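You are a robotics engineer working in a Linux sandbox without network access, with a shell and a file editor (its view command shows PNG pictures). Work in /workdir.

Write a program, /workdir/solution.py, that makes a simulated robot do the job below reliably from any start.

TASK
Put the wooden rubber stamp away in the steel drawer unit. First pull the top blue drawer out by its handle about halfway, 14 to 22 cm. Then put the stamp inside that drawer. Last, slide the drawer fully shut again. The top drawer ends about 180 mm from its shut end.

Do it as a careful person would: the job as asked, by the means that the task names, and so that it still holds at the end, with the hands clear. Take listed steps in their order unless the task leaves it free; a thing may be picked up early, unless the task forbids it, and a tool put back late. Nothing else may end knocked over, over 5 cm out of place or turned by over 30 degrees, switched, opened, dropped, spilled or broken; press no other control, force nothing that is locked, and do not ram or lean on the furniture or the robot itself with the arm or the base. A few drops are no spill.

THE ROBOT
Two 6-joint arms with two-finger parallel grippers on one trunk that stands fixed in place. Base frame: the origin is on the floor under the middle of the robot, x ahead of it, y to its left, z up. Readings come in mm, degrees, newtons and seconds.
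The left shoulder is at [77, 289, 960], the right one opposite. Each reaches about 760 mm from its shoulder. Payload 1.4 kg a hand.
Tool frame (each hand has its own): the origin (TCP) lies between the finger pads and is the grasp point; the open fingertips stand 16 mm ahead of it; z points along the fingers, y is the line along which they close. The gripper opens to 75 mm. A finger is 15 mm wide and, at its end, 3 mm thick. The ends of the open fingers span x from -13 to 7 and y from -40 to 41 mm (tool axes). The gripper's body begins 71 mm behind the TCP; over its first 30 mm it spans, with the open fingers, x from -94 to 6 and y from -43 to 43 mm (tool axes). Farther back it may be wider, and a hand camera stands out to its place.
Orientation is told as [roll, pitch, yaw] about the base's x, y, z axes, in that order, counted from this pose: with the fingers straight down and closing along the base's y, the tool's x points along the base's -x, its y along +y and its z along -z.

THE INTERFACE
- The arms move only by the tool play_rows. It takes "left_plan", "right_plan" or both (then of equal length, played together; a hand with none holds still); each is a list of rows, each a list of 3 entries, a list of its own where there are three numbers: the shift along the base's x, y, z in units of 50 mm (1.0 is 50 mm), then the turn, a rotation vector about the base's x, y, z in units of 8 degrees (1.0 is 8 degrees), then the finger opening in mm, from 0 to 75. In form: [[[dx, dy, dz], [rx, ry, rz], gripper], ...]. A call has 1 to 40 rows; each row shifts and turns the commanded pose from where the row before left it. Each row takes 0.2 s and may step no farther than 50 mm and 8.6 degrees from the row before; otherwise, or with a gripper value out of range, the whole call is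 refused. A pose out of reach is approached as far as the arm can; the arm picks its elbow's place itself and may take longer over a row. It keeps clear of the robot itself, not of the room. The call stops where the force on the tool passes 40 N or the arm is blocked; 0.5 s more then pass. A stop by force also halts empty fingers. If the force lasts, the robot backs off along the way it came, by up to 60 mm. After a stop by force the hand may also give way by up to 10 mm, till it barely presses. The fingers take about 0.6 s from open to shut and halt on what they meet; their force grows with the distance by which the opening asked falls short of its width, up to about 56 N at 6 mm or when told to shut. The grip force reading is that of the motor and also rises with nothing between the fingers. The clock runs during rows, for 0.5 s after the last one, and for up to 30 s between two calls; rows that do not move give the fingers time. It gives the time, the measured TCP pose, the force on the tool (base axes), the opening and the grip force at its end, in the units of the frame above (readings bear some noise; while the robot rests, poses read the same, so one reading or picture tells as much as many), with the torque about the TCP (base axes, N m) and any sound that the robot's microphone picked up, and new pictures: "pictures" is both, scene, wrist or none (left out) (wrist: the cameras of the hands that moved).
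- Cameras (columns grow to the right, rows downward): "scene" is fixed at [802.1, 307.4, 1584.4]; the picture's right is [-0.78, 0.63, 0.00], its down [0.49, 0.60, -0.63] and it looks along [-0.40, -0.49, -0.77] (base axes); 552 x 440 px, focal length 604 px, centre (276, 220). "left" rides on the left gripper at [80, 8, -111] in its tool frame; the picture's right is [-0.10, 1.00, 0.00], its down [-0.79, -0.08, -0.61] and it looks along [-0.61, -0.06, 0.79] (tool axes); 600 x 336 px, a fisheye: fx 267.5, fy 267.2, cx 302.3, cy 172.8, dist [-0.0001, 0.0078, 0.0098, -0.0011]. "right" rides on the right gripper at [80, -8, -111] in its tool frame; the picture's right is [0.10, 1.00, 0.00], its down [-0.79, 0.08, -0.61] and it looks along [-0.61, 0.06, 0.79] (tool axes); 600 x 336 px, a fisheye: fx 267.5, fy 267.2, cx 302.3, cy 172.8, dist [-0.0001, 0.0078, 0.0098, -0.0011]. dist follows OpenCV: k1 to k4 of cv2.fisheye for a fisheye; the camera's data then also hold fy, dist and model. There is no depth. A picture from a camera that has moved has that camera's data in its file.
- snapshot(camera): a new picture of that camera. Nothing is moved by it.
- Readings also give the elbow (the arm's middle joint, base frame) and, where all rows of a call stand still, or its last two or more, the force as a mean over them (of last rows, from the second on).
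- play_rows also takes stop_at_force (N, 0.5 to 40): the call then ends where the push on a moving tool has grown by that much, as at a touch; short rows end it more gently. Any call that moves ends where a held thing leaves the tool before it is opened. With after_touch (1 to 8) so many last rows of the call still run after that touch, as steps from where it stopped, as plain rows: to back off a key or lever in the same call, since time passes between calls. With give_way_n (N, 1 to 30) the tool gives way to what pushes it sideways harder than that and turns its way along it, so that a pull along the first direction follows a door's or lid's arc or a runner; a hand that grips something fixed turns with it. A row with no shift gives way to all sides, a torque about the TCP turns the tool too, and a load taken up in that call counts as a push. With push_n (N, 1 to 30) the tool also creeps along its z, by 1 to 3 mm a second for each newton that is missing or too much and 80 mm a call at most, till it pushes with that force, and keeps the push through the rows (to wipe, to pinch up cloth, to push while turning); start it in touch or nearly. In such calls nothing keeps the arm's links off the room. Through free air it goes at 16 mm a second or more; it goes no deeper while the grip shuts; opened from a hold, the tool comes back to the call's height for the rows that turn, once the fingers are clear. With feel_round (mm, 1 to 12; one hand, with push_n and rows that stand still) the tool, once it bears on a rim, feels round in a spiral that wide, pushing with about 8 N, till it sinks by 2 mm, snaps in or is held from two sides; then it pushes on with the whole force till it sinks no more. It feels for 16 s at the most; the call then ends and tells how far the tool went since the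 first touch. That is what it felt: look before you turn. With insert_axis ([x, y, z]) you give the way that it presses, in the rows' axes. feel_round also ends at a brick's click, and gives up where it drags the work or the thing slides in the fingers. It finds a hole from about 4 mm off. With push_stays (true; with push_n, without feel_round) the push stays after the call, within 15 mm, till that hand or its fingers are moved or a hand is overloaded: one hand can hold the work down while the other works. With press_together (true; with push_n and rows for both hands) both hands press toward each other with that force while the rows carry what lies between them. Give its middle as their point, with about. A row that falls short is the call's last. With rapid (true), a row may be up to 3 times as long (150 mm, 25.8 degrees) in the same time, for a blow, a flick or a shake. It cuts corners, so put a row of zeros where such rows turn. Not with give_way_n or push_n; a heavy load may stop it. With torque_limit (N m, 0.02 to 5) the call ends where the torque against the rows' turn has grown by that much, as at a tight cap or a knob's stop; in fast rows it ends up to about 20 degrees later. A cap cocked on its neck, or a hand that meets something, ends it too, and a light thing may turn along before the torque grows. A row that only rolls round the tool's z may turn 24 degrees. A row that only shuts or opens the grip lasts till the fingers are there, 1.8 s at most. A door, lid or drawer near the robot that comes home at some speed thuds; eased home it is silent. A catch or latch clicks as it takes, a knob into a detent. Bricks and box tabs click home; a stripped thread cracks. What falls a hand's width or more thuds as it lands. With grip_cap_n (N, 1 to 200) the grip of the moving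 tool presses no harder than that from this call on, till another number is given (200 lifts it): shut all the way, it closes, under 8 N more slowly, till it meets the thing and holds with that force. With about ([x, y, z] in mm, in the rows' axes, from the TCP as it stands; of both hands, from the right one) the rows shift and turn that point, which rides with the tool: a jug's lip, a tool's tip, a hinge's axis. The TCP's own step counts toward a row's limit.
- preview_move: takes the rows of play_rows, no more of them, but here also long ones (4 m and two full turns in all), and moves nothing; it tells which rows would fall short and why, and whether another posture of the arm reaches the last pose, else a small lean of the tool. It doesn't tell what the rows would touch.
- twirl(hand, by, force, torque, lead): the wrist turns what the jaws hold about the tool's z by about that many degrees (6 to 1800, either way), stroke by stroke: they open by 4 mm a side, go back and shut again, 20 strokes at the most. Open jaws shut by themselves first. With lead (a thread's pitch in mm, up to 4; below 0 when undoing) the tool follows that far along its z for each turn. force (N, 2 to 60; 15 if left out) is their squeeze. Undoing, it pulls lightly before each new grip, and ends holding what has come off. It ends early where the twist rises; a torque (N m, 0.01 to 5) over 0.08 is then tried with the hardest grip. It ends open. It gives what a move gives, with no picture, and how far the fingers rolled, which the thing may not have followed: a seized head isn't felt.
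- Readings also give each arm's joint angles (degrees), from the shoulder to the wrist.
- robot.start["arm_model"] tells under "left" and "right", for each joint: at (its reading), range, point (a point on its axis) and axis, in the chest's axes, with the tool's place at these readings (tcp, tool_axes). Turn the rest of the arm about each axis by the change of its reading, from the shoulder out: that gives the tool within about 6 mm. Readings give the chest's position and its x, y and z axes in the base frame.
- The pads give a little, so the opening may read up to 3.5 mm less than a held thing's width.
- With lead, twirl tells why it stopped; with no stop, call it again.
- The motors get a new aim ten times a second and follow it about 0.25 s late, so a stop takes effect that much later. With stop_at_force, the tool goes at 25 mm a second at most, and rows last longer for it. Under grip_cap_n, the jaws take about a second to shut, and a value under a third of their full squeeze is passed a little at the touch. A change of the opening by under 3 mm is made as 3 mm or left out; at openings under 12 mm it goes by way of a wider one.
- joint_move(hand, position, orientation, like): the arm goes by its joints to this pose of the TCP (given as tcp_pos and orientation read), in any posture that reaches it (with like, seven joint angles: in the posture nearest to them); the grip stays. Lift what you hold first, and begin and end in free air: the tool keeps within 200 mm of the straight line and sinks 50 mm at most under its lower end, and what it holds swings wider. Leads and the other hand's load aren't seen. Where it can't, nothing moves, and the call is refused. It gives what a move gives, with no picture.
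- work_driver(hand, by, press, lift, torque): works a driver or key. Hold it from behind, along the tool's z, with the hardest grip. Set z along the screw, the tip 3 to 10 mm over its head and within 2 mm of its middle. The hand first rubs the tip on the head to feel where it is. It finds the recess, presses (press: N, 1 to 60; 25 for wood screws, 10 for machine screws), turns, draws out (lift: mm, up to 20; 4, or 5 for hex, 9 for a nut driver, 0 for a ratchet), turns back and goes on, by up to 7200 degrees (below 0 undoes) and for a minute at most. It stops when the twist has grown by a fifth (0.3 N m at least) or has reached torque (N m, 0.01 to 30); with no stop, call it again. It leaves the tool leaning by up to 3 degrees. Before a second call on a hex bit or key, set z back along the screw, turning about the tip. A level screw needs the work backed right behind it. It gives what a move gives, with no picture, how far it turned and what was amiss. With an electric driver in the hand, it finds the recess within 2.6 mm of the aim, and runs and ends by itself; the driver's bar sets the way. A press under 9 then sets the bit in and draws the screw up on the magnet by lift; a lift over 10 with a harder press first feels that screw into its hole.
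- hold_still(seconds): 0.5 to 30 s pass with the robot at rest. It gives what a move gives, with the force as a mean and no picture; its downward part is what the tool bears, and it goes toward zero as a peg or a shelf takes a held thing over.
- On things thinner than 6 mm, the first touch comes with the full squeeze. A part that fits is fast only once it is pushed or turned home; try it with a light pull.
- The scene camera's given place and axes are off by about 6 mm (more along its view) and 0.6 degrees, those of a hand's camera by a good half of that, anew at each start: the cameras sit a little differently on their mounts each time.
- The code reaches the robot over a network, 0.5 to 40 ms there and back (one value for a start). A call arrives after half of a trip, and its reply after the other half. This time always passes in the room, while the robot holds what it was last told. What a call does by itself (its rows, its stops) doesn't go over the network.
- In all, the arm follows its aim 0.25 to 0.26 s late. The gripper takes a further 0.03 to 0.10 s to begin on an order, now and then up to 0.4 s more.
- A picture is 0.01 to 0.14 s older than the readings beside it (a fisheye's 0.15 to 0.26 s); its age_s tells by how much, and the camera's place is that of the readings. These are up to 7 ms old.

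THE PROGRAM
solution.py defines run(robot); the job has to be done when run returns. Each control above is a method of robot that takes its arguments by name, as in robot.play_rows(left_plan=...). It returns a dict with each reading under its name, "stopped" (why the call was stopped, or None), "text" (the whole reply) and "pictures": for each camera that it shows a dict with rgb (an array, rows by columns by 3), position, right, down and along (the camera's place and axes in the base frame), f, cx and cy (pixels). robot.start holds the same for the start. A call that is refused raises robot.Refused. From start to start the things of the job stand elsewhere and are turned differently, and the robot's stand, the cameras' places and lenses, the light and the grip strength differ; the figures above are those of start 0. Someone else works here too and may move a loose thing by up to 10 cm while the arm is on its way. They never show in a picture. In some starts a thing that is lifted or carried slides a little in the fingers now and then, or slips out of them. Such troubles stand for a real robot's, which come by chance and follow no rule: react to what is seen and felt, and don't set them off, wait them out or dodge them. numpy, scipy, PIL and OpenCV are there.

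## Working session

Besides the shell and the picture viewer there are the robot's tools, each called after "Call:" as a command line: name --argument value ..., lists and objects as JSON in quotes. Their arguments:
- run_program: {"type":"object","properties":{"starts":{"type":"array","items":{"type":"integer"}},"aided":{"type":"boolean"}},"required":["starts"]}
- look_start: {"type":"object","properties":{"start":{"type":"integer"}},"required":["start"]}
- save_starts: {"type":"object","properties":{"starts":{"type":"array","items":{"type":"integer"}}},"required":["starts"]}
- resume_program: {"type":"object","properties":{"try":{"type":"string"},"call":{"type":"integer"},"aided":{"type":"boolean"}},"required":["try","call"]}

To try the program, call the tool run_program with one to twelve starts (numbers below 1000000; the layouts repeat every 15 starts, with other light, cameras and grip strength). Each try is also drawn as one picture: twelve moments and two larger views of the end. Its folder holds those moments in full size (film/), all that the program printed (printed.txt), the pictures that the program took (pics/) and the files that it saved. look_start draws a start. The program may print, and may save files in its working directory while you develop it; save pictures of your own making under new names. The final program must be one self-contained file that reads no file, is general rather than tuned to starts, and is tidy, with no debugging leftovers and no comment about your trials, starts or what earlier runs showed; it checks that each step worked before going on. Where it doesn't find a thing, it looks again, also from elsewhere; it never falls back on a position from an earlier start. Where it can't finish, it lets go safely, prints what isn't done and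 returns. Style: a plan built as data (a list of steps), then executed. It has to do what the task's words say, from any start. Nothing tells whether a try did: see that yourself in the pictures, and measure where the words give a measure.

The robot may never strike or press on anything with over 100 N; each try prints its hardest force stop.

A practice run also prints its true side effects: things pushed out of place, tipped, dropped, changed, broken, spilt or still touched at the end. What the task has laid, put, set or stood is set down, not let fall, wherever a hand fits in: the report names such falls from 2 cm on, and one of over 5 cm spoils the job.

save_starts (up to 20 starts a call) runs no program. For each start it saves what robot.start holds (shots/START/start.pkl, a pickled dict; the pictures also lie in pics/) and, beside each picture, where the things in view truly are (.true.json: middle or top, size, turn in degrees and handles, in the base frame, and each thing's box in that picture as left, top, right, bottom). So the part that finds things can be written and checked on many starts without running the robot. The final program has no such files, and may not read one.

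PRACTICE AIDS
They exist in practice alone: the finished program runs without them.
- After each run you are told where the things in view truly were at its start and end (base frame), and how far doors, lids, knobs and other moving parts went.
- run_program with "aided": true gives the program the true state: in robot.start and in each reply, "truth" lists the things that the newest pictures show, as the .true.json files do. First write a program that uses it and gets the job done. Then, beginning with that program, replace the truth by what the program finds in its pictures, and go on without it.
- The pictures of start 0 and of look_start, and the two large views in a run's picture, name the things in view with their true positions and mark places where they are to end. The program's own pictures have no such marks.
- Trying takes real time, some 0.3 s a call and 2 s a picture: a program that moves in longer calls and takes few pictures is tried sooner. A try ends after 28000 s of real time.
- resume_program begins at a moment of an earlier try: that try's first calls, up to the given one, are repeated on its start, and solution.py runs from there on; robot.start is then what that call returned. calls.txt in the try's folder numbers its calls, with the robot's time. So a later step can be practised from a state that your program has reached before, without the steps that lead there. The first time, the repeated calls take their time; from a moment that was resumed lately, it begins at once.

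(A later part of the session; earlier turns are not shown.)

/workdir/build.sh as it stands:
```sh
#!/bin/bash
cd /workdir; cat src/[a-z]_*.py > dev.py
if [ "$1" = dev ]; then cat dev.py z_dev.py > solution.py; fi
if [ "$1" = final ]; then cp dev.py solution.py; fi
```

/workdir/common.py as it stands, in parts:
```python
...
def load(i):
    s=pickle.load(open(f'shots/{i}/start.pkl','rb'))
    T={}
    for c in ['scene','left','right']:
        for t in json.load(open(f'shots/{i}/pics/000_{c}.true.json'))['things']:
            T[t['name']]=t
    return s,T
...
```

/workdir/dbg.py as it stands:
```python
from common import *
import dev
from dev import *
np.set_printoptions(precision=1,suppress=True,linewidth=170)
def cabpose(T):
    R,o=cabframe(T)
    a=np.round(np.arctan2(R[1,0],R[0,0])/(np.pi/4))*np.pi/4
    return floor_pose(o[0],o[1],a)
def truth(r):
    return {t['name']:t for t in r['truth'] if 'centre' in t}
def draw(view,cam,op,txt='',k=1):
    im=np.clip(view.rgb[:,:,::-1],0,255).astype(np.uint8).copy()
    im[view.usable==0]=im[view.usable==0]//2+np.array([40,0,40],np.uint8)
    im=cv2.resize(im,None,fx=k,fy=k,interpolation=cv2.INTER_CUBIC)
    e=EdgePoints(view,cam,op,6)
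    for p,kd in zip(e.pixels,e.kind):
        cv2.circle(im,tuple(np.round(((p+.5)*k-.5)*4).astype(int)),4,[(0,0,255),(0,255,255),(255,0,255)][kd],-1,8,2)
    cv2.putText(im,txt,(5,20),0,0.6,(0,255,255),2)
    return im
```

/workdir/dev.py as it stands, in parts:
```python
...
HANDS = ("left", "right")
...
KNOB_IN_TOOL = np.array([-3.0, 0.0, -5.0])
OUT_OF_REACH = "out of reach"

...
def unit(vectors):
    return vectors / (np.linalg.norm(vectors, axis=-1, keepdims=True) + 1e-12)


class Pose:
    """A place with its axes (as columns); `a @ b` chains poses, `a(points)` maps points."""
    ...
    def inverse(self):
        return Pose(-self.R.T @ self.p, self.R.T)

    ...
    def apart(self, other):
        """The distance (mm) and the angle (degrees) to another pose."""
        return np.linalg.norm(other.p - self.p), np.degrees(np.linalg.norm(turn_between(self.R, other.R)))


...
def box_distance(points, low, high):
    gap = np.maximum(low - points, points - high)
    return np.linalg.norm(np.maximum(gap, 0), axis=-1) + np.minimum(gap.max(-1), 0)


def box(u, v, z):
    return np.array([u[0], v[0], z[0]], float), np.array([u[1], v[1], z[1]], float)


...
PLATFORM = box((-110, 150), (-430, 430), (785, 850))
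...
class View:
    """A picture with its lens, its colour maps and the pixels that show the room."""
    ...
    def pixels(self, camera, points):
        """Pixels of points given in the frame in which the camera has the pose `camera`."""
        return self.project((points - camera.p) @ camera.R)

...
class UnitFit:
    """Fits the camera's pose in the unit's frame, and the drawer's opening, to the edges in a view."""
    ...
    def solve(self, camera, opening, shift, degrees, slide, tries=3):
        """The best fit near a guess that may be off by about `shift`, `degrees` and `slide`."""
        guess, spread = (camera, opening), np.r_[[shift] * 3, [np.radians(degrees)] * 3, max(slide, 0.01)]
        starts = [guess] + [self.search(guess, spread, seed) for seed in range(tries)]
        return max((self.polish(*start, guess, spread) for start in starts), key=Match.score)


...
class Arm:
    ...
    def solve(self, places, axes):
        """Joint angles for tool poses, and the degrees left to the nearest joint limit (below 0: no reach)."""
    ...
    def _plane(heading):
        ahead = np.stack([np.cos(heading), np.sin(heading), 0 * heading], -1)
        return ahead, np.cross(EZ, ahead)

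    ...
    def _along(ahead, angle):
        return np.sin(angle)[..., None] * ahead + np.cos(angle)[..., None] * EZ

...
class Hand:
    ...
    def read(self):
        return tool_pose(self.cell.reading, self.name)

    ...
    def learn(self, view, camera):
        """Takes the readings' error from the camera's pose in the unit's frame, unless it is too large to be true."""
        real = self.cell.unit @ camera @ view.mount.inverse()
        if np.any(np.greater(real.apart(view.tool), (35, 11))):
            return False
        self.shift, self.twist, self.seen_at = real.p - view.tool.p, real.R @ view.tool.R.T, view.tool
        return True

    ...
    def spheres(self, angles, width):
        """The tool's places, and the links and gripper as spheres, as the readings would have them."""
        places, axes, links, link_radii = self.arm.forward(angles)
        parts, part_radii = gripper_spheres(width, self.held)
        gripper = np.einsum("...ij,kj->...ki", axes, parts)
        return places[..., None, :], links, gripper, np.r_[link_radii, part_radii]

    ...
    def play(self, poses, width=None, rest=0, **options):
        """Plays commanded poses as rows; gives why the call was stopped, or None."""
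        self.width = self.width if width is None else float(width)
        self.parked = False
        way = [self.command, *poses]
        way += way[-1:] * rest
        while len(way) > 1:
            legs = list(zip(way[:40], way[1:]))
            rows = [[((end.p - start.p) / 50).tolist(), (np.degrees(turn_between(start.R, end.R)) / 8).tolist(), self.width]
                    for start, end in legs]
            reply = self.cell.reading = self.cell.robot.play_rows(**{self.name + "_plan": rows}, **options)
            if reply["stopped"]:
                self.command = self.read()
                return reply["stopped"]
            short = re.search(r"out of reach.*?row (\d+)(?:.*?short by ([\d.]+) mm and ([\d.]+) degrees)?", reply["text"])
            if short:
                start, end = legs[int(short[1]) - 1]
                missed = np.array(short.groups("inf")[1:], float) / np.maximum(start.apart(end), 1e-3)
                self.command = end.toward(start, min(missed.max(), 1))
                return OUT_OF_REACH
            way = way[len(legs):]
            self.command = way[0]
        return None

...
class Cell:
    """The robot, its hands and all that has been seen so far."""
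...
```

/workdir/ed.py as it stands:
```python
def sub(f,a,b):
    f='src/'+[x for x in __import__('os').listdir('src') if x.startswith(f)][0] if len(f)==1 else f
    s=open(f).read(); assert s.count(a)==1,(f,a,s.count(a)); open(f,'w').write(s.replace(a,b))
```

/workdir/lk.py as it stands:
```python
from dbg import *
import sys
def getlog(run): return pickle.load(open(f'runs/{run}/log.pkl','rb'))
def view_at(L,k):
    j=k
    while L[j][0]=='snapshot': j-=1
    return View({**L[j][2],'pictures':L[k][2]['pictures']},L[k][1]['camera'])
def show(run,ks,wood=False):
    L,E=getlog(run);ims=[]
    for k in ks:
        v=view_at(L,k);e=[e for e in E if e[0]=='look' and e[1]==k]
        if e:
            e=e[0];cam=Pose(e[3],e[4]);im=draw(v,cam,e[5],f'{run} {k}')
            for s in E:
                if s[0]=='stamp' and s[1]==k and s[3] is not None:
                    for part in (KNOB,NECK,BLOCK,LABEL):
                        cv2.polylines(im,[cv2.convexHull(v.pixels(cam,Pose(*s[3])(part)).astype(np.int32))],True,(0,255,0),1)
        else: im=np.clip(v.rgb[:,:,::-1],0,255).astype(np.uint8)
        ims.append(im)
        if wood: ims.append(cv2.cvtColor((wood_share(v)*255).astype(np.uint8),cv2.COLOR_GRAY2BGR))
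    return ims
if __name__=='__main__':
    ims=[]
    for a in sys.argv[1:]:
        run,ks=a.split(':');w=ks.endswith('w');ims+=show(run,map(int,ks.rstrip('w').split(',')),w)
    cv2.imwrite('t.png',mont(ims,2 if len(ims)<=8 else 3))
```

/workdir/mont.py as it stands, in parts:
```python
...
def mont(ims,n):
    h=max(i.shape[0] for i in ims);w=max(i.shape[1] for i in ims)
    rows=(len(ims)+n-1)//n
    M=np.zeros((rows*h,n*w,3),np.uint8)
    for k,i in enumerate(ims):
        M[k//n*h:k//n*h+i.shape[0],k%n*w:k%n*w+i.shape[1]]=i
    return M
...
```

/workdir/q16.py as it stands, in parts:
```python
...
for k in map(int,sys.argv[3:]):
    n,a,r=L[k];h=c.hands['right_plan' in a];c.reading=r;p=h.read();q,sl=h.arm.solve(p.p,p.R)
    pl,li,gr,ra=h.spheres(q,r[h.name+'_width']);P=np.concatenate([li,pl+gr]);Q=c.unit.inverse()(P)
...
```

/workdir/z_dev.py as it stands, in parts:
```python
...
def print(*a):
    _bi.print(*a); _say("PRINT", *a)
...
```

View /workdir/t.png

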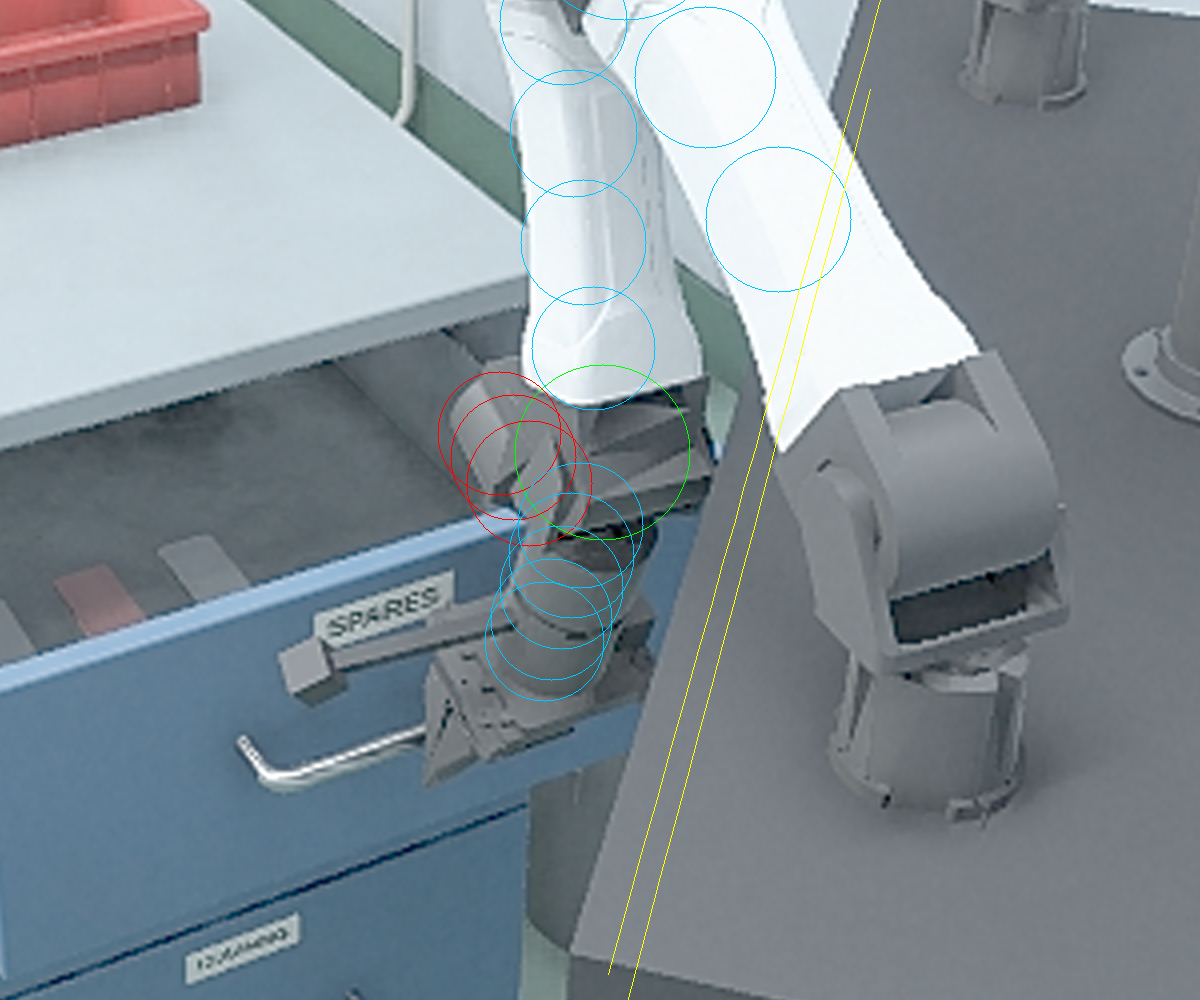

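```bash
cd /workdir && cat > q20.py <<'E'
from lk import *
from scipy.ndimage import map_coordinates,gaussian_filter
views=[]
for i in range(20):
    s,T=load(i);v=View(s,'scene');U=cabpose(T)
    m=UnitFit(v).solve(U.inverse()@v.camera,0.,8,1,0.,4);views.append((v,U@m.camera));print(i,v.camera.p,np.round((U@m.camera).apart(v.camera),1))
def score(P,d):
    tot=[]
    for v,cam in views:
        g=np.log(gaussian_filter(v.rgb.mean(2).astype(float),.7)+8)
        a=v.pixels(v.camera,P+d);b=v.pixels(v.camera,P-d)
        ok=(a[...,0]>2)&(a[...,0]<549)&(a[...,1]>2)&(a[...,1]<437)
        r=np.abs(map_coordinates(g,[a[...,1],a[...,0]],order=1)-map_coordinates(g,[b[...,1],b[...,0]],order=1))*ok
        tot.append(np.minimum(r,.5).sum(-1)/np.maximum(ok.sum(-1),10))
    return np.array(tot)
xs=np.arange(120,200,1.);zs=np.arange(770,930,10.);ys=np.linspace(-400,400,80)
P=np.stack(np.broadcast_arrays(xs[None,:,None],ys[None,None],zs[:,None,None]),-1)
S=score(P,np.array([3,0,0.]))
for j,z in enumerate(zs):
    b=xs[S[:,j].argmax(-1)];print(z,xs[S[:,j].mean(0).argmax()],'%.3f'%S[:,j].mean(0).max(),np.median(b),b.astype(int))
E
OMP_NUM_THREADS=1 python q20.py
```

```text
0 [ 802.1  307.4 1584.4] [9.7 0.1]
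1 [ 844.1 -618.  1405.5] [3.  0.5]
2 [ 610.3 -866.2 1767.5] [5.4 0.8]
3 [ 825.   662.7 1759.5] [18.6  0.7]
4 [ 724.6  686.3 1565. ] [12.6  0.5]
5 [1195.2  286.6 1281.8] [7.4 0.6]
6 [ 382.2 -689.4 1398.3] [3.3 0.8]
7 [ 436.5  652.9 1252. ] [13.   0.5]
8 [-118.6 -553.3 1454.5] [5.7 0.8]
9 [ 372.3  763.8 1359.3] [11.1  0.5]
10 [1020.3   20.1 1515.8] [3.2 1.6]
11 [ 708.7  269.2 1429.4] [3.4 0.8]
12 [ 494.5  759.6 1272.2] [7.5 0.3]
13 [1054.3 -221.7 1588.3] [5.9 1. ]
14 [ 917.4  554.3 1343.8] [5.2 0.2]
15 [ 649.   708.3 1285.1] [3.  0.2]
16 [ 930.2 -404.1 1525.2] [15.4  0.7]
17 [   72.8 -1009.   1550.7] [10.5  0.2]
18 [ 769.3  333.4 1556.7] [6.  0.2]
19 [ 534.1  451.1 1368.8] [7.6 0.5]
770.0 150.0 0.102 145.0 [149 120 133 124 150 120 143 146 155 161 120 150 152 175 136 130 162 175 144 143]
780.0 156.0 0.099 151.5 [157 129 138 131 157 138 120 152 153 165 129 158 158 120 150 140 172 173 152 151]
790.0 166.0 0.114 159.0 [165 140 143 138 164 159 124 159 158 169 141 167 165 122 163 149 185 172 160 158]
800.0 172.0 0.126 166.5 [173 151 120 145 171 181 128 165 199 172 152 175 123 128 177 160 196 171 168 164]
810.0 178.0 0.106 169.5 [182 163 123 152 178 199 132 170 194 176 165 184 131 140 191 171 137 169 176 124]
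820.0 178.0 0.118 175.0 [188 174 128 159 186 149 136 176 190 179 177 192 139 151 199 179 148 168 184 132]
830.0 186.0 0.121 174.5 [198 186 133 166 193 139 140 183 185 182 189 199 146 163 126 189 160 167 191 139]
840.0 199.0 0.121 168.5 [152 125 139 174 199 128 144 189 180 185 199 153 155 174 141 199 171 166 199 146]
850.0 145.0 0.088 161.0 [160 137 144 180 162 152 150 195 175 189 136 162 162 186 156 144 182 164 156 154]
860.0 172.0 0.117 170.0 [170 150 148 187 170 177 154 199 170 193 150 172 170 198 172 156 192 163 164 161]
870.0 178.0 0.103 172.0 [178 162 154 195 177 199 157 171 165 197 163 181 178 139 187 168 199 162 173 168]
880.0 185.0 0.105 176.5 [187 175 159 199 185 162 161 177 160 199 176 191 186 151 199 179 176 161 182 175]
890.0 191.0 0.124 183.5 [195 188 163 178 193 124 167 184 155 184 190 199 194 164 165 191 131 159 191 183]
900.0 199.0 0.103 189.0 [197 199 169 185 199 120 170 192 151 188 199 191 199 178 122 199 142 158 199 190]
910.0 197.0 0.089 165.0 [147 130 174 193 191 142 174 198 146 192 138 167 155 187 133 197 126 157 163 197]
920.0 178.0 0.083 160.5 [153 121 179 199 198 120 180 172 141 196 125 178 164 199 153 147 138 156 157 198]
```

```bash
cd /workdir && cat > q21.py <<'E'
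from lk import *
import sys
ims=[]
X,Y,Z0,Z1=map(float,sys.argv[1].split(','))
for i in map(int,sys.argv[2:]):
    s,T=load(i);v=View(s,'scene');U=cabpose(T)
    m=UnitFit(v).solve(U.inverse()@v.camera,0.,8,1,0.,4);cam=U@m.camera
    im=np.clip((v.rgb[:,:,::-1]/255.)**.5*255,0,255).astype(np.uint8).copy()
    for x,z in((X,Z1),(X,Z0),(-110,Z1)):
        e=v.pixels(cam,np.array([(x,y,z) for y in np.linspace(-Y,Y,30)],float))
        for p in e: cv2.circle(im,tuple(p.round().astype(int)),1,(0,255,255),-1)
    cv2.putText(im,f"{i} {s['chest position']}",(3,14),0,.5,(0,0,255),1)
    ims.append(im)
cv2.imwrite('t.png',mont(ims,3))
E
OMP_NUM_THREADS=1 python q21.py 150,430,785,850 0 1 5 6 7 8 10 13 14
```

```text
(no output)
```

View /workdir/t.png

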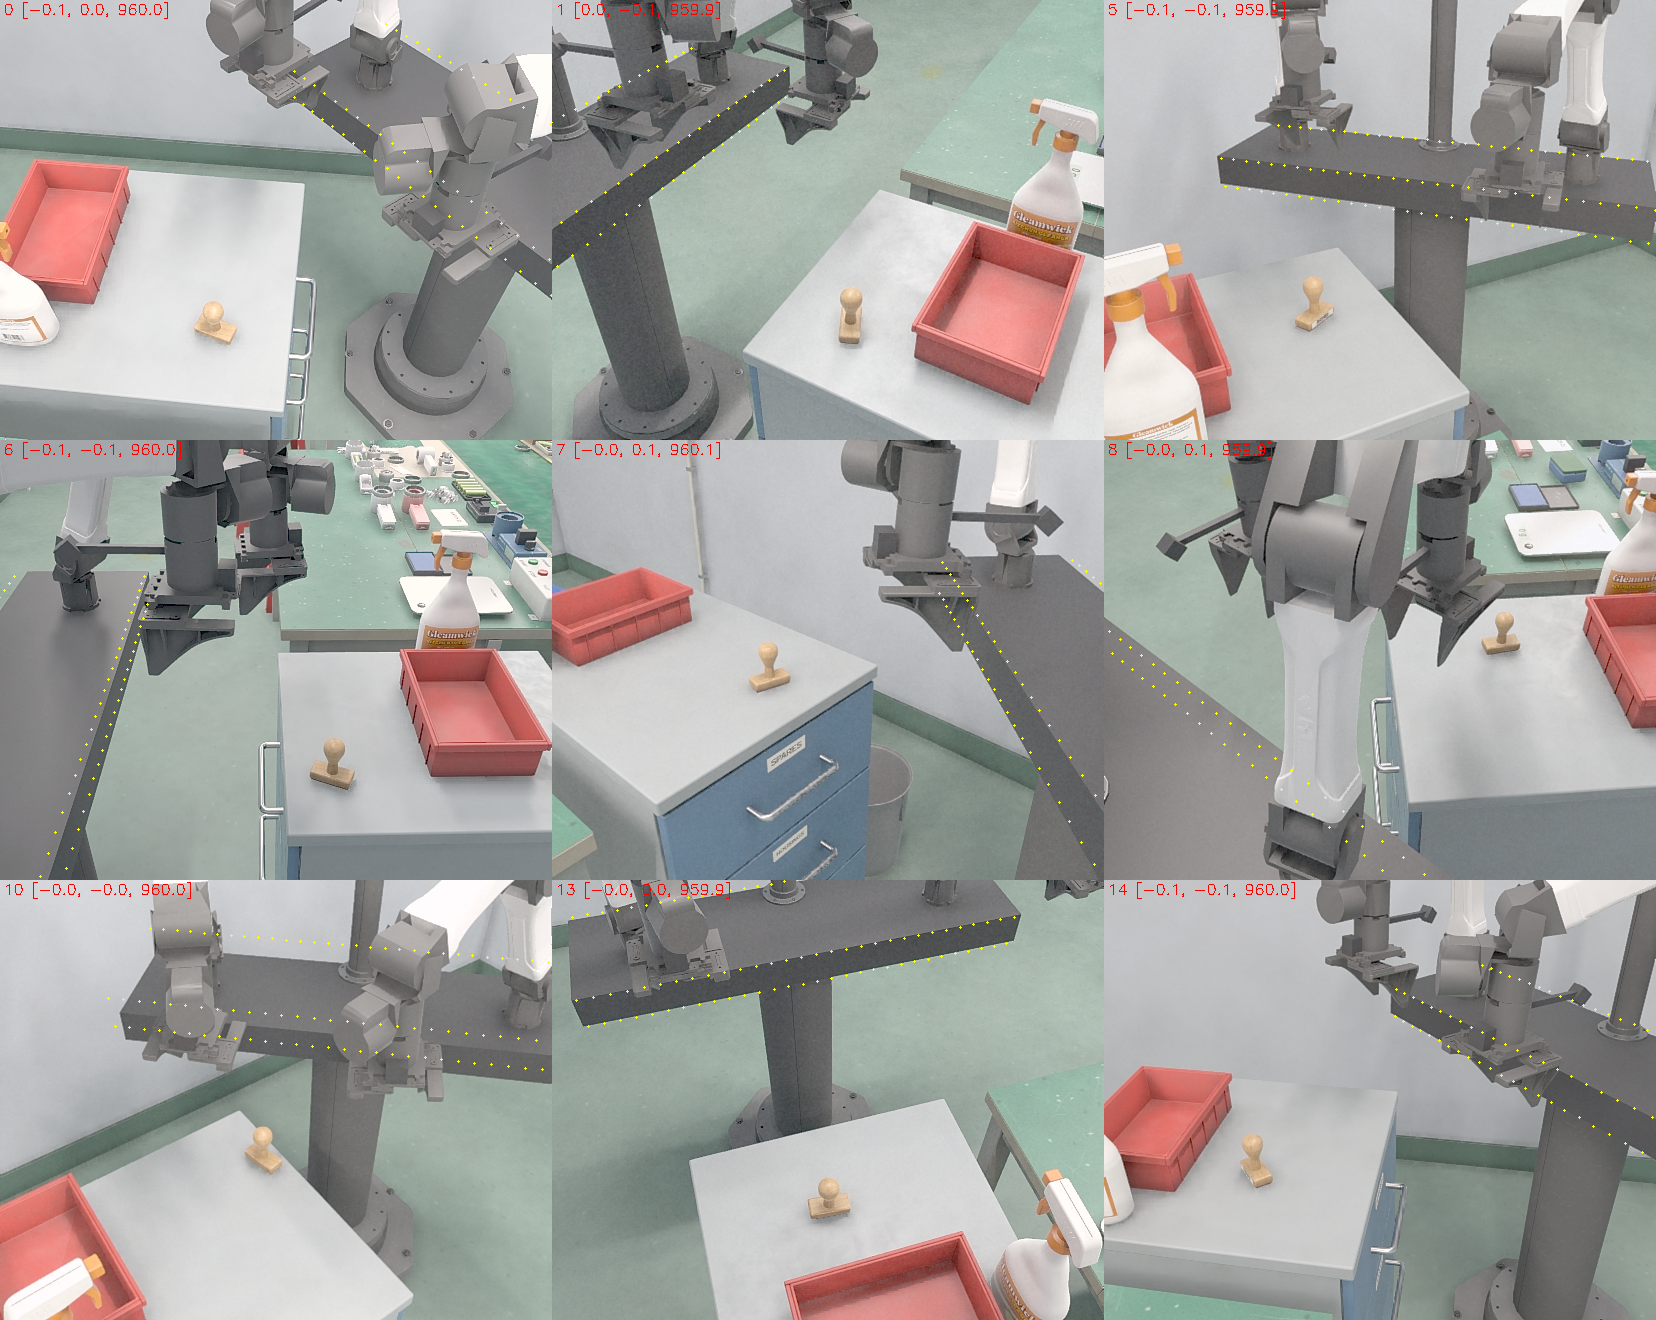

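```bash
cd /workdir && cat > q22.py <<'E'
from lk import *
from scipy.ndimage import map_coordinates,gaussian_filter
views=[]
for i in range(20):
    s,T=load(i);v=View(s,'scene');U=cabpose(T)
    m=UnitFit(v).solve(U.inverse()@v.camera,0.,8,1,0.,4);views.append((v,U@m.camera))
ys=np.linspace(-400,400,120);ds=np.arange(-24,24.1,.5)
for nm,x0,z0 in (('top',158,850),('bottom',158,785),('back',-110,850)):
  for mode in (0,1):
    rows=[]
    for i,(v,cam) in enumerate(views):
        cam=cam if mode else v.camera
        sight=np.array([x0-cam.p[0],z0-cam.p[2]]);n=unit(np.array([-sight[1],sight[0]]));N=np.array([n[0],0,n[1]])
        if nm=='bottom' and cam.p[0]<600: continue
        g=np.log(gaussian_filter(v.rgb.mean(2).astype(float),.6)+8)
        P=np.stack(np.broadcast_arrays(x0,ys,z0),-1)[None]+ds[:,None,None]*N
        a=v.pixels(cam,P+1.5*N);b=v.pixels(cam,P-1.5*N)
        ok=((a[...,0]>2)&(a[...,0]<549)&(a[...,1]>2)&(a[...,1]<437)).all(0)
        if ok.sum()<25: continue
        r=(map_coordinates(g,[a[...,1],a[...,0]],order=1)-map_coordinates(g,[b[...,1],b[...,0]],order=1))[:,ok]
        s=np.abs(np.clip(r,-.2,.2).mean(1));rows.append((i,*n,ds[s.argmax()],s.max()))
    R=np.array(rows);f=least_squares(lambda p:(R[:,1:3]@p-R[:,3]),(0,0),loss='soft_l1',f_scale=2)
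    print(nm,mode,f.x+(x0,z0),f.fun.round())
E
OMP_NUM_THREADS=1 python q22.py
```

```text
top 0 [164.3 856.3] [ -2.  12.  16. -17.  -2.  -2.  12.   3.  -8.  -5.  12.  -2.  -3. -19.   0.   7. -17.   2.   3.   4.]
top 1 [162.4 859.3] [ -1.   2.  -0.  -1.  -0.  -1.   1.   1.   2. -22. -23.   0.   0.   3.   0.   1.  -1.  -4.   2.   1.]
bottom 0 [163.8 793.8] [ -3.  12.  17. -19.  -2.  -0.  12.  -4.  21.  -3.   7. -19.   2.]
bottom 1 [165.  798.5] [ -1.  -0.   0.   0.  -1.   1. -24.   0.   2.  -2.   1.   0.   2.]
back 0 [-96.8 846.1] [ -6.  13.  21.  -2.  -8.   2.  13.  -7.  -3.  25.  -1.   7. -13.   2.  -0.  -1.]
back 1 [-94.8 850.7] [-5.  2.  2. -2. -5.  2. -4. -1.  1.  1. -0.  1.  6.  2. -0. -3.]
```

```bash
cd /workdir && cat > q23.py <<'E'
from lk import *
import sys
class FR:
    def __init__(s,st): s.start=st
ims=[]
for a in sys.argv[1:]:
    i,hn=int(a[:-1]),a[-1]=='r'
    s,T=load(i);v=View(s,'scene');U=cabpose(T);c=Cell(FR(s));h=c.hands[hn]
    cam=U@UnitFit(v).solve(U.inverse()@v.camera,0.,8,1,0.,4).camera
    p=h.read();q,sl=h.arm.solve(p.p,p.R);pl,li,gr,ra=h.spheres(q,75.)
    ahead,aside=h.arm._plane(q[0]);pitch=q[1:4].sum();neck=h.arm._along(ahead,pitch);crest=h.arm._along(ahead,pitch-np.pi/2);W=li[8]
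    K=3;im=cv2.resize(np.clip((v.rgb[:,:,::-1]/255.)**.5*255,0,255).astype(np.uint8),None,fx=K,fy=K,interpolation=cv2.INTER_CUBIC)
    def ln(P,col): cv2.polylines(im,[((v.pixels(cam,np.array(P))+.5)*K).astype(np.int32)],False,col,1)
    t=np.linspace(0,2*np.pi,40)[:,None]
    for sd,col in((40,(0,255,0)),(-40,(0,255,255))): ln(W+sd*aside+33*(np.cos(t)*neck+np.sin(t)*crest),col)
    C=W+h.arm.neck*neck
    for sd in(45,95): ln(C+sd*crest+31*(np.cos(t)*neck+np.sin(t)*aside),(0,0,255))
    ln([W,C,C+95*crest],(255,200,0));ln([C,p.p],(255,200,0))
    x,y=(v.pixels(cam,C[None])[0]*K).astype(int);im=cv2.copyMakeBorder(im,400,400,400,400,0)[y+100:y+700,x+100:x+700].copy()
    if im.shape[:2]!=(600,600): continue
    cv2.putText(im,f'{a} {np.degrees(q).round()}',(3,14),0,.5,(0,255,255),1);ims.append(im)
cv2.imwrite('t.png',mont(ims,3))
E
OMP_NUM_THREADS=1 python q23.py 0l 5l 10l 10r 8r 14l
```

```text
(no output)
```

View /workdir/t.png

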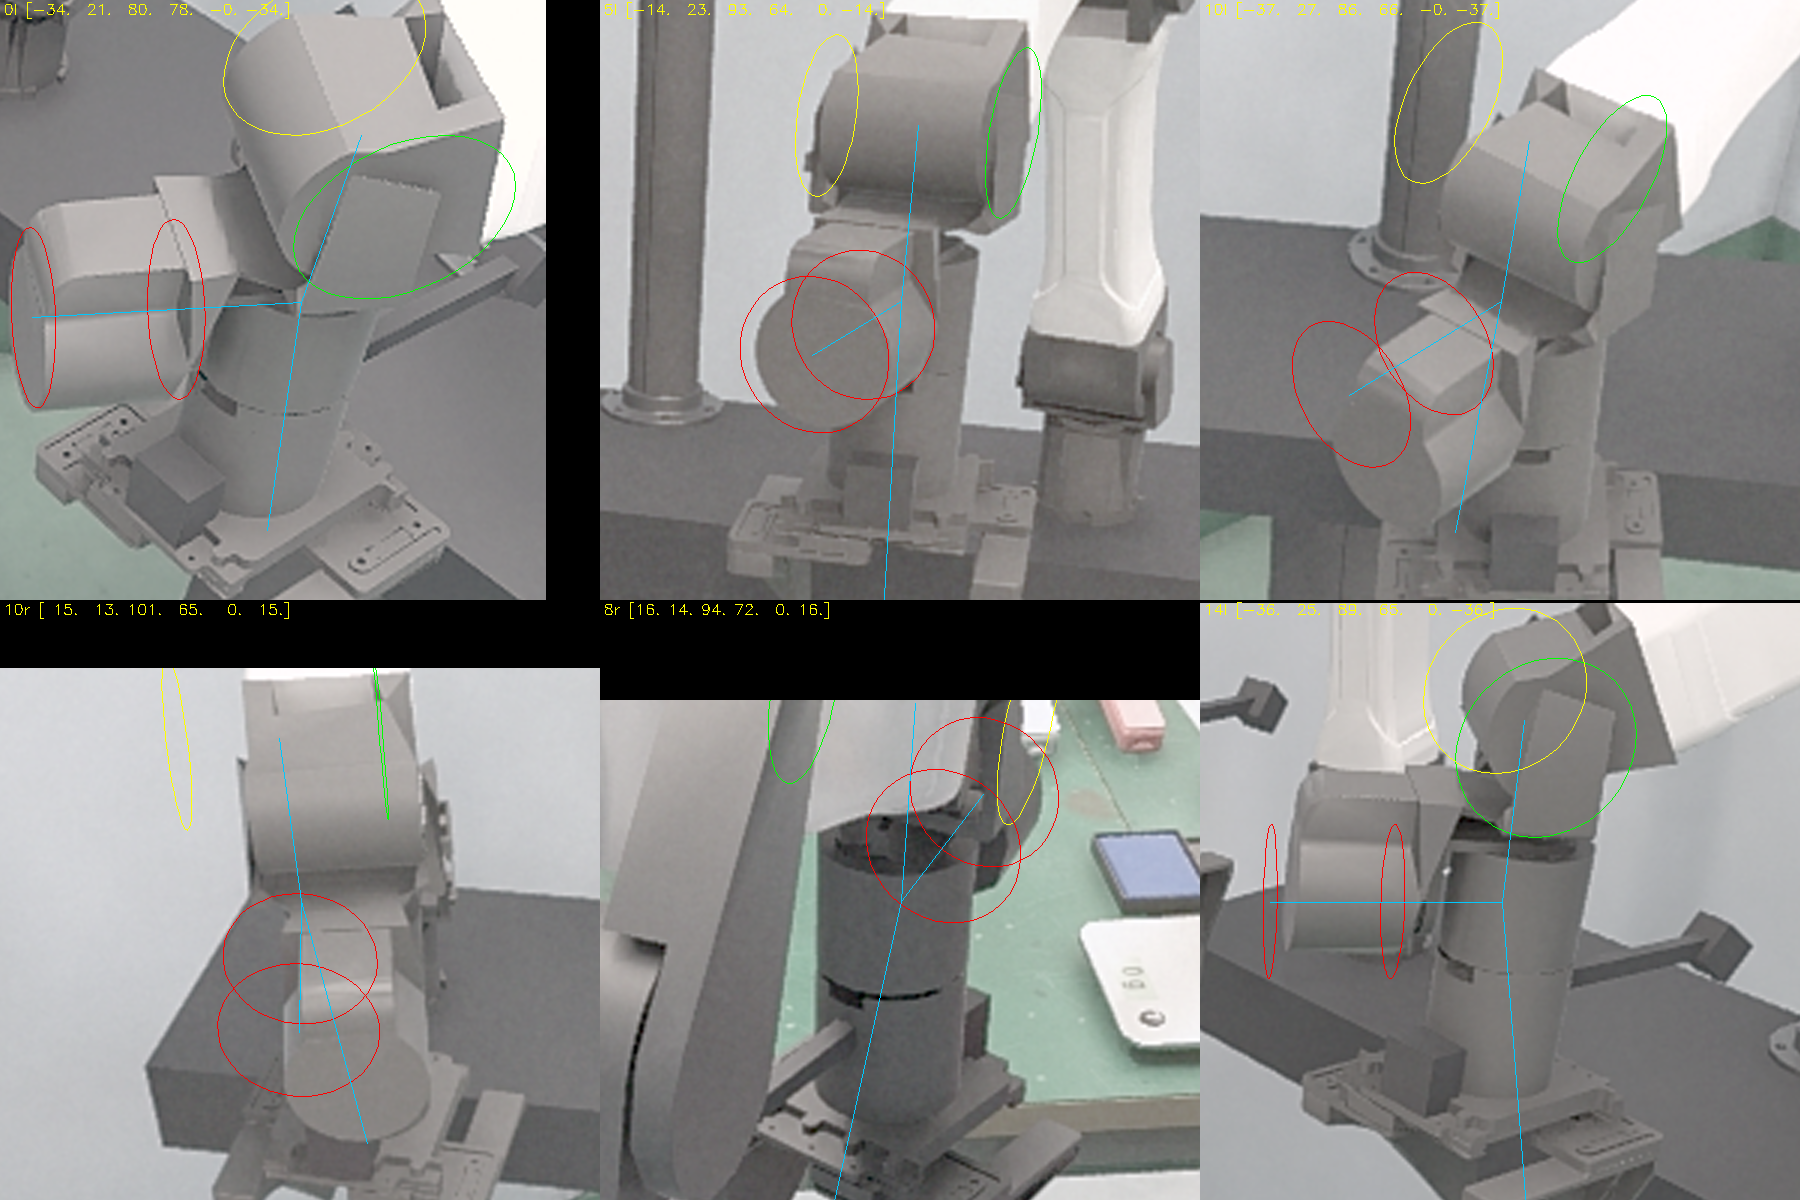

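```bash
cd /workdir && export OMP_NUM_THREADS=1; cp -r src src_013; cat ed.py; python - <<'E'
from ed import sub
sub('a','PLATFORM = box((-110, 150), (-430, 430), (785, 850))','PLATFORM = box((-97, 163), (-430, 430), (798, 859))')
sub('g','''        links += [(at_elbow, 42), (forearm, 40), (at_wrist, 40)]
        links += [(centre + crest * out, 31) for out in (45, 62, 78)]
''','''        links += [(at_elbow, 42), (forearm, 40), (at_wrist, 38)]
        links += [(at_wrist + side * aside + out * ahead, 18) for side in (-26, 26) for out in (-17, 17)]
        links += [(centre + crest * out, 31) for out in (45, 66)]
        links += [(centre + 84 * crest + down * neck + side * aside, 14)
                  for down, side in ((0, -20), (17, -11), (17, 11), (0, 20))]
''')
E
./build.sh dev; cat > q17.py <<'E'
from lk import *
import sys,glob,os
class FR:
    def __init__(s,st): s.start=st
out=[]
for d in sorted(glob.glob('runs/0*')):
    run=os.path.basename(d)
    if not os.path.exists(d+'/log.pkl') or int(run[:3])<int(sys.argv[1]): continue
    try: L,E=getlog(run)
    except Exception as e: continue
    c=Cell(FR(L[0][2]));U=cabpose(load(int(run.split('start')[1])%15)[1]);c.unit=U
    looks={e[1]:e for e in E if e[0]=='look' and e[6]}
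    for k,(n,a,r) in enumerate(L):
        if k in looks:
            e=looks[k];c.hands[HANDS.index(e[2])].learn(view_at(L,k),Pose(e[3],e[4]))
        if n!='play_rows': continue
        h=c.hands['right_plan' in a];c.reading=r;p=h.read();q,sl=h.arm.solve(p.p,p.R)
        pl,li,gr,ra=h.spheres(q,r[h.name+'_width']);P=np.concatenate([li,pl+gr])
        lev=P-p.p;lev*=np.minimum(1,200/np.linalg.norm(lev,axis=1))[:,None];Q=P+h.shift+lev@(h.twist-np.eye(3)).T
        D=box_distance(P,*PLATFORM)-ra;D2=box_distance(Q,*PLATFORM)-ra
        j=D.argmin()
        if D[j]<22 or 'out of reach' in r['text']: out.append((D[j],j,'real %.1f'%D2.min(),D2.argmin(),run,k,h.name,P[j].round(),np.degrees(q).round(),'LEANT' if 'leant' in r['text'] else '','OOR' if 'out of reach' in r['text'] else ''))
for i,o in enumerate(sorted(out,key=lambda o:o[0])):
    if i<60 or o[-1] or o[-2]: print('%.1f'%o[0],*o[1:])
E
python q17.py 8
```

```text
def sub(f,a,b):
    f='src/'+[x for x in __import__('os').listdir('src') if x.startswith(f)][0] if len(f)==1 else f
    s=open(f).read(); assert s.count(a)==1,(f,a,s.count(a)); open(f,'w').write(s.replace(a,b))
0.1 19 real 11.3 19 012_start43 77 right [193. -25. 859.] [ 63.  45. 127.   1. -11. -28.]  OOR
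0.1 19 real 11.3 19 012_start43 78 right [193. -25. 859.] [ 63.  45. 127.   1. -11. -28.]  
0.4 19 real 11.6 19 012_start43 76 right [193. -25. 859.] [ 63.  45. 127.   1. -11. -28.]  
0.5 19 real 11.7 19 012_start43 75 right [193. -25. 859.] [ 63.  45. 127.   1. -11. -28.]  OOR
2.6 9 real -6.5 9 012_start36 84 left [184.   2. 852.] [-63.  61. 112.  16.   5.  31.]  
3.3 9 real 7.9 9 012_start38 17 left [184. 154. 840.] [-42.  61. 143. -53. -33.  94.]  
3.4 9 real -4.3 9 011_start29 72 left [184. 119. 848.] [-49.  58. 138. -33.   0.  86.] LEANT 
3.5 9 real 7.3 9 011_start23 17 left [184. 152. 835.] [-42.  62. 142. -53. -32.  94.]  
3.8 9 real 3.4 9 012_start36 25 left [185.  24. 860.] [-61.  58. 119.   6.   3.  33.]  
3.9 9 real 6.9 9 011_start27 18 left [184. 165. 863.] [-39.  55. 147. -39. -21.  97.]  
4.0 9 real 7.0 9 011_start27 17 left [185. 166. 864.] [-39.  54. 148. -39. -21.  97.]  
4.0 9 real 7.0 9 011_start27 19 left [185. 165. 863.] [-39.  55. 147. -39. -21.  97.]  
4.1 9 real 7.9 9 011_start23 19 left [185. 151. 835.] [-42.  62. 141. -53. -32.  94.]  
4.2 9 real 8.7 9 012_start38 18 left [185. 153. 840.] [-42.  61. 143. -53. -33.  94.]  
4.3 9 real 3.9 9 012_start36 24 left [185.  24. 860.] [-61.  58. 119.   6.   2.  33.]  OOR
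4.5 9 real -4.7 9 012_start36 85 left [186.  -0. 851.] [-63.  61. 112.  17.   5.  31.]  
4.6 9 real 9.2 9 012_start38 19 left [186. 153. 840.] [-42.  61. 142. -53. -33.  94.]  
4.7 9 real 8.4 9 011_start23 18 left [186. 150. 835.] [-42.  62. 141. -53. -32.  94.]  
4.8 9 real -4.6 9 011_start21 77 left [182.  35. 872.] [-60.  54. 123.   6.  -4.  34.]  
5.5 9 real 3.3 9 011_start22 20 left [186. 240. 828.] [-15.  69. 151. -80. -22. -67.]  
5.5 24 real 7.4 24 008_start9 22 left [175. 266. 777.] [ 22.  56. 146. -31. -50. -25.]  
6.3 9 real -3.2 9 011_start21 24 left [186.  20. 867.] [-61.  57. 118.   8.  -0.  32.]  
6.4 24 real 8.1 24 009_start9 23 left [178. 263. 777.] [ 21.  55. 146. -32. -49. -26.]  
6.6 9 real 0.9 9 013_start66 25 left [186.  18. 868.] [-61.  56. 118.   9.  -0.  32.]  OOR
6.6 9 real -3.0 9 011_start21 78 left [184.  32. 872.] [-60.  55. 122.   6.  -4.  34.]  
7.0 9 real 1.1 9 012_start37 20 left [188. 239. 832.] [-15.  68. 151. -78. -21. -66.]  
7.1 9 real 4.5 9 013_start51 25 left [188. -11. 850.] [-63.  62. 108.  20.   5.  31.]  OOR
7.1 9 real 1.3 9 013_start66 26 left [187.  19. 868.] [-61.  57. 118.   8.   0.  32.]  
7.3 9 real 6.8 9 010_start6 26 left [186.  25. 869.] [-60.  56. 119.   6.   3.  33.]  OOR
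7.3 9 real 6.8 9 010_start6 27 left [186.  25. 869.] [-60.  56. 119.   6.   3.  33.]  OOR
7.4 9 real 6.9 9 010_start6 25 left [186.  25. 869.] [-60.  56. 119.   6.   3.  33.]  OOR
7.8 11 real -4.4 11 009_start1 22 right [189.  54. 859.] [ 66.  65.  97.  13. -11. -24.]  
8.1 11 real -4.1 11 012_start31 18 right [189.  57. 861.] [ 66.  65.  96.  13. -11. -24.]  
8.3 9 real -1.2 9 011_start21 25 left [188.  20. 868.] [-61.  57. 118.   9.   0.  33.]  
8.4 9 real 5.9 9 013_start51 26 left [189. -10. 850.] [-63.  62. 109.  20.   6.  31.]  
8.6 9 real 8.2 9 010_start6 24 left [188.  24. 869.] [-60.  56. 119.   6.   3.  33.]  
8.7 11 real -6.1 11 013_start46 17 right [190.  84. 860.] [ 68.  68.  87.  19. -11. -22.]  
8.7 24 real 23.8 24 013_start55 20 left [188. 208. 786.] [  2.  54. 143. -27. -39. -38.]  
9.3 9 real 3.3 8 011_start29 69 left [179. 132. 881.] [-47.  49. 144. -30.  -0.  87.]  
9.4 9 real 3.4 8 011_start29 70 left [179. 132. 881.] [-47.  49. 144. -30.  -0.  87.]  
9.8 11 real 6.2 11 010_start6 62 right [190.  92. 866.] [ 68.  68.  85.  13.   1. -24.]  OOR
9.8 11 real 6.2 11 010_start6 63 right [190.  92. 866.] [ 68.  68.  85.  13.   1. -24.]  OOR
9.9 11 real -2.3 11 012_start31 20 right [191.  56. 862.] [ 66.  65.  96.  13. -11. -24.]  
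9.9 11 real -2.4 11 009_start1 24 right [191.  54. 859.] [ 66.  65.  97.  13. -11. -24.]  
10.2 11 real -2.2 11 009_start1 23 right [191.  54. 859.] [ 66.  65.  97.  13. -11. -24.]  
10.2 9 real 12.9 9 013_start73 78 left [ 188. -102.  873.] [-69.  68.  82.  26.  -0.  21.]  
10.3 24 real 14.5 24 011_start20 20 left [190. 237. 786.] [ 11.  49. 145. -21. -29. -32.]  
10.4 11 real 6.7 11 010_start6 61 right [190.  92. 867.] [ 68.  68.  85.  13.   1. -24.]  OOR
10.5 11 real -1.7 11 012_start31 19 right [191.  56. 862.] [ 66.  65.  96.  13. -11. -24.]  
10.5 11 real -4.3 11 013_start46 18 right [191.  83. 861.] [ 67.  68.  87.  19. -11. -22.]  
10.6 11 real -4.2 11 013_start46 19 right [191.  84. 862.] [ 67.  68.  87.  19. -11. -22.]  
10.7 9 real 9.6 9 010_start13 26 left [ 190. -106.  869.] [-69.  70.  80.  23.   7.  21.]  OOR
10.8 9 real 9.7 9 010_start13 25 left [ 190. -106.  869.] [-69.  70.  80.  23.   7.  21.]  OOR
10.8 9 real 9.7 9 010_start13 24 left [ 190. -106.  869.] [-69.  70.  80.  23.   7.  21.]  OOR
11.0 24 real 29.8 24 010_start10 20 left [190. 208. 785.] [  1.  54. 142. -26. -39. -38.]  
11.6 24 real 22.0 24 011_start25 20 left [184. 210. 775.] [  2.  56. 144. -32. -41. -37.]  
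11.6 9 real 15.4 9 012_start43 89 left [ 189. -101.  873.] [-69.  68.  82.  24.   3.  22.]  
11.6 9 real 15.0 9 013_start73 24 left [ 189. -108.  873.] [-69.  69.  80.  26.   3.  20.]  OOR
11.7 24 real 24.0 24 012_start30 65 right [ 187. -212.  878.] [ 35.  10. 140.  13.  19.  -7.]  
11.7 24 real 24.0 24 012_start30 66 right [ 187. -212.  878.] [ 35.  10. 140.  13.  19.  -7.]  
13.7 9 real 16.2 9 011_start28 25 left [ 189. -110.  877.] [-69.  69.  79.  27.   3.  20.]  OOR
14.0 19 real 16.9 9 011_start28 87 left [ 207. -112.  848.] [-70.  63.  86.  26.   3.  20.]  OOR
```

```bash
cd /workdir && export OMP_NUM_THREADS=1; for r in 010_start6 011_start21 012_start36 013_start51 013_start66 010_start13 011_start28 012_start43 013_start73 012_start31 013_start46; do echo "== $r"; grep -E "plan_pull|plan_hook|plan_push" runs/$r/trace.txt | cut -c1-100| uniq; grep -A14 "plan_hook" runs/$r/trace.txt | grep -E "LOOK" | tail -1 | cut -c1-150; done
```

```text
== 010_start6
  plan_pull ['left', -1.0, 18.0, 0.0, 0.0, 90.0] 0.5s
  plan_hook ['left', -1.0, 0.0, 0.0, 0.0, 164.0] 0.0s
  plan_pull ['right', 1.0, 9.0, 0.0, 0.0, 120.0] 0.5s
  plan_pull ['right', 1.0, 15.0, -10.0, 0.0, 105.0] 0.5s
  plan_hook ['right', 1.0, 4.0, -10.0, 0.0, 180.0] 0.0s
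  LOOK 58 True n62 s0.44 op 101.4 true 61.5 shift [33.6 22.2  5.4] twist [ 1.9  2.7 -1.8] 0.5s
== 011_start21
  plan_pull ['left', -1.0, 18.0, 0.0, 0.0, 90.0] 0.5s
  plan_hook ['left', -1.0, 0.0, 0.0, 0.0, 164.0] 0.0s
  plan_push ['left', -1.0, -2.0, 0.0, 0.0, 0] 0.4s
  LOOK 29 True n109 s0.81 m0.64 op 165.5 true 163.8 shift [12.5 -1.  -4.2] twist [2.1 4.6 2.7] 1.1s
== 012_start36
  plan_pull ['left', -1.0, 18.0, 0.0, 0.0, 90.0] 0.5s
  plan_hook ['left', -1.0, 1.0, 0.0, 0.0, 160.0] 0.0s
  plan_push ['left', -1.0, 2.0, 10.0, 0.0, 0] 0.4s
  LOOK 29 True n105 s0.71 m0.51 op 158.4 true 156.0 shift [12.5 -2.1  5.9] twist [2.5 4.1 3.1] 1.0s
== 013_start51
  plan_pull ['left', -1.0, 18.0, 0.0, 0.0, 90.0] 0.5s
  plan_hook ['left', -1.0, 0.0, 10.0, 0.0, 164.0] 0.0s
  plan_push ['left', -1.0, 0.0, 10.0, 0.0, 0] 0.6s
  plan_push ['left', -1.0, -4.0, 10.0, 0.0, 0] 0.0s
  LOOK 30 True n104 s0.79 m0.60 op 163.6 true None shift [10.1 -1.3  1.6] twist [1.6 3.8 3.1] 1.4s
== 013_start66
  plan_pull ['left', -1.0, 18.0, 0.0, 0.0, 90.0] 0.5s
  plan_hook ['left', -1.0, 0.0, 0.0, 0.0, 164.0] 0.1s
  plan_push ['left', -1.0, -2.0, 0.0, 0.0, 0] 0.6s
  plan_push ['left', -1.0, -6.0, 0.0, 0.0, 0] 0.0s
  LOOK 30 True n98 s0.77 m0.54 op 167.0 true None shift [ 8.9 -3.9 -4.1] twist [2.6 4.7 2.9] 1.2s
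== 010_start13
  plan_pull ['left', -1.0, 30.0, 0.0, 0.0, 105.0] 0.5s
  plan_hook ['left', -1.0, 6.0, 0.0, 0.0, 180.0] 0.0s
  plan_pull ['left', -1.0, 9.0, 0.0, 0.0, 180.0] 0.5s
  LOOK 21 True n142 s0.59 op 108.4 true 104.8 shift [ -4.3 -15.5  -0.4] twist [-2.8  0.9  0.2] 0.5s
== 011_start28
  plan_pull ['left', -1.0, 30.0, 0.0, 0.0, 105.0] 0.5s
  plan_hook ['left', -1.0, 5.0, 0.0, 0.0, 180.0] 0.0s
  plan_push ['left', -1.0, 6.0, 0.0, 0.0, 0] 0.4s
  plan_push ['right', 1.0, 4.0, 0.0, 0.0, 0] 0.4s
  LOOK 30 True n111 s0.75 m0.59 op 182.4 true 179.8 shift [ 0.6 -4.9 -7.8] twist [-1.6  2.9 -0.5] 1.1s
== 012_start43
  plan_pull ['left', -1.0, 30.0, 0.0, 0.0, 105.0] 0.5s
  plan_hook ['left', -1.0, 7.0, 0.0, 0.0, 180.0] 0.0s
  plan_push ['right', 1.0, 14.0, 0.0, 0.0, 0] 0.4s
  plan_push ['left', -1.0, 6.0, 0.0, 0.0, 0] 0.4s
  LOOK 30 True n121 s0.80 m0.69 op 167.6 true 174.4 shift [ -4.2  -5.8 -10.9] twist [-2.9  0.4  0.2] 1.2s
== 013_start73
  plan_pull ['left', -1.0, 27.0, 0.0, 0.0, 105.0] 0.6s
  plan_hook ['left', -1.0, 5.0, 0.0, 0.0, 180.0] 0.0s
  plan_push ['left', -1.0, 6.0, 0.0, 0.0, 0] 0.5s
  plan_push ['left', -1.0, 2.0, 0.0, 0.0, 0] 0.0s
  LOOK 29 True n110 s0.75 m0.61 op 182.9 true None shift [ 4.4 -5.5 -3.7] twist [-1.4  2.5 -0.5] 1.0s
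== 012_start31
  plan_pull ['right', 1.0, 12.0, 0.0, 0.0, 180.0] 0.6s
  plan_push ['right', 1.0, 6.0, 0.0, 0.0, 0] 0.4s
== 013_start46
  plan_pull ['right', 1.0, 12.0, 0.0, -35.0, 180.0] 0.5s
  plan_push ['right', 1.0, 6.0, 0.0, 0.0, 0] 0.5s
  plan_push ['right', 1.0, 6.0, 0.0, 0.0, 0] 0.0s
```

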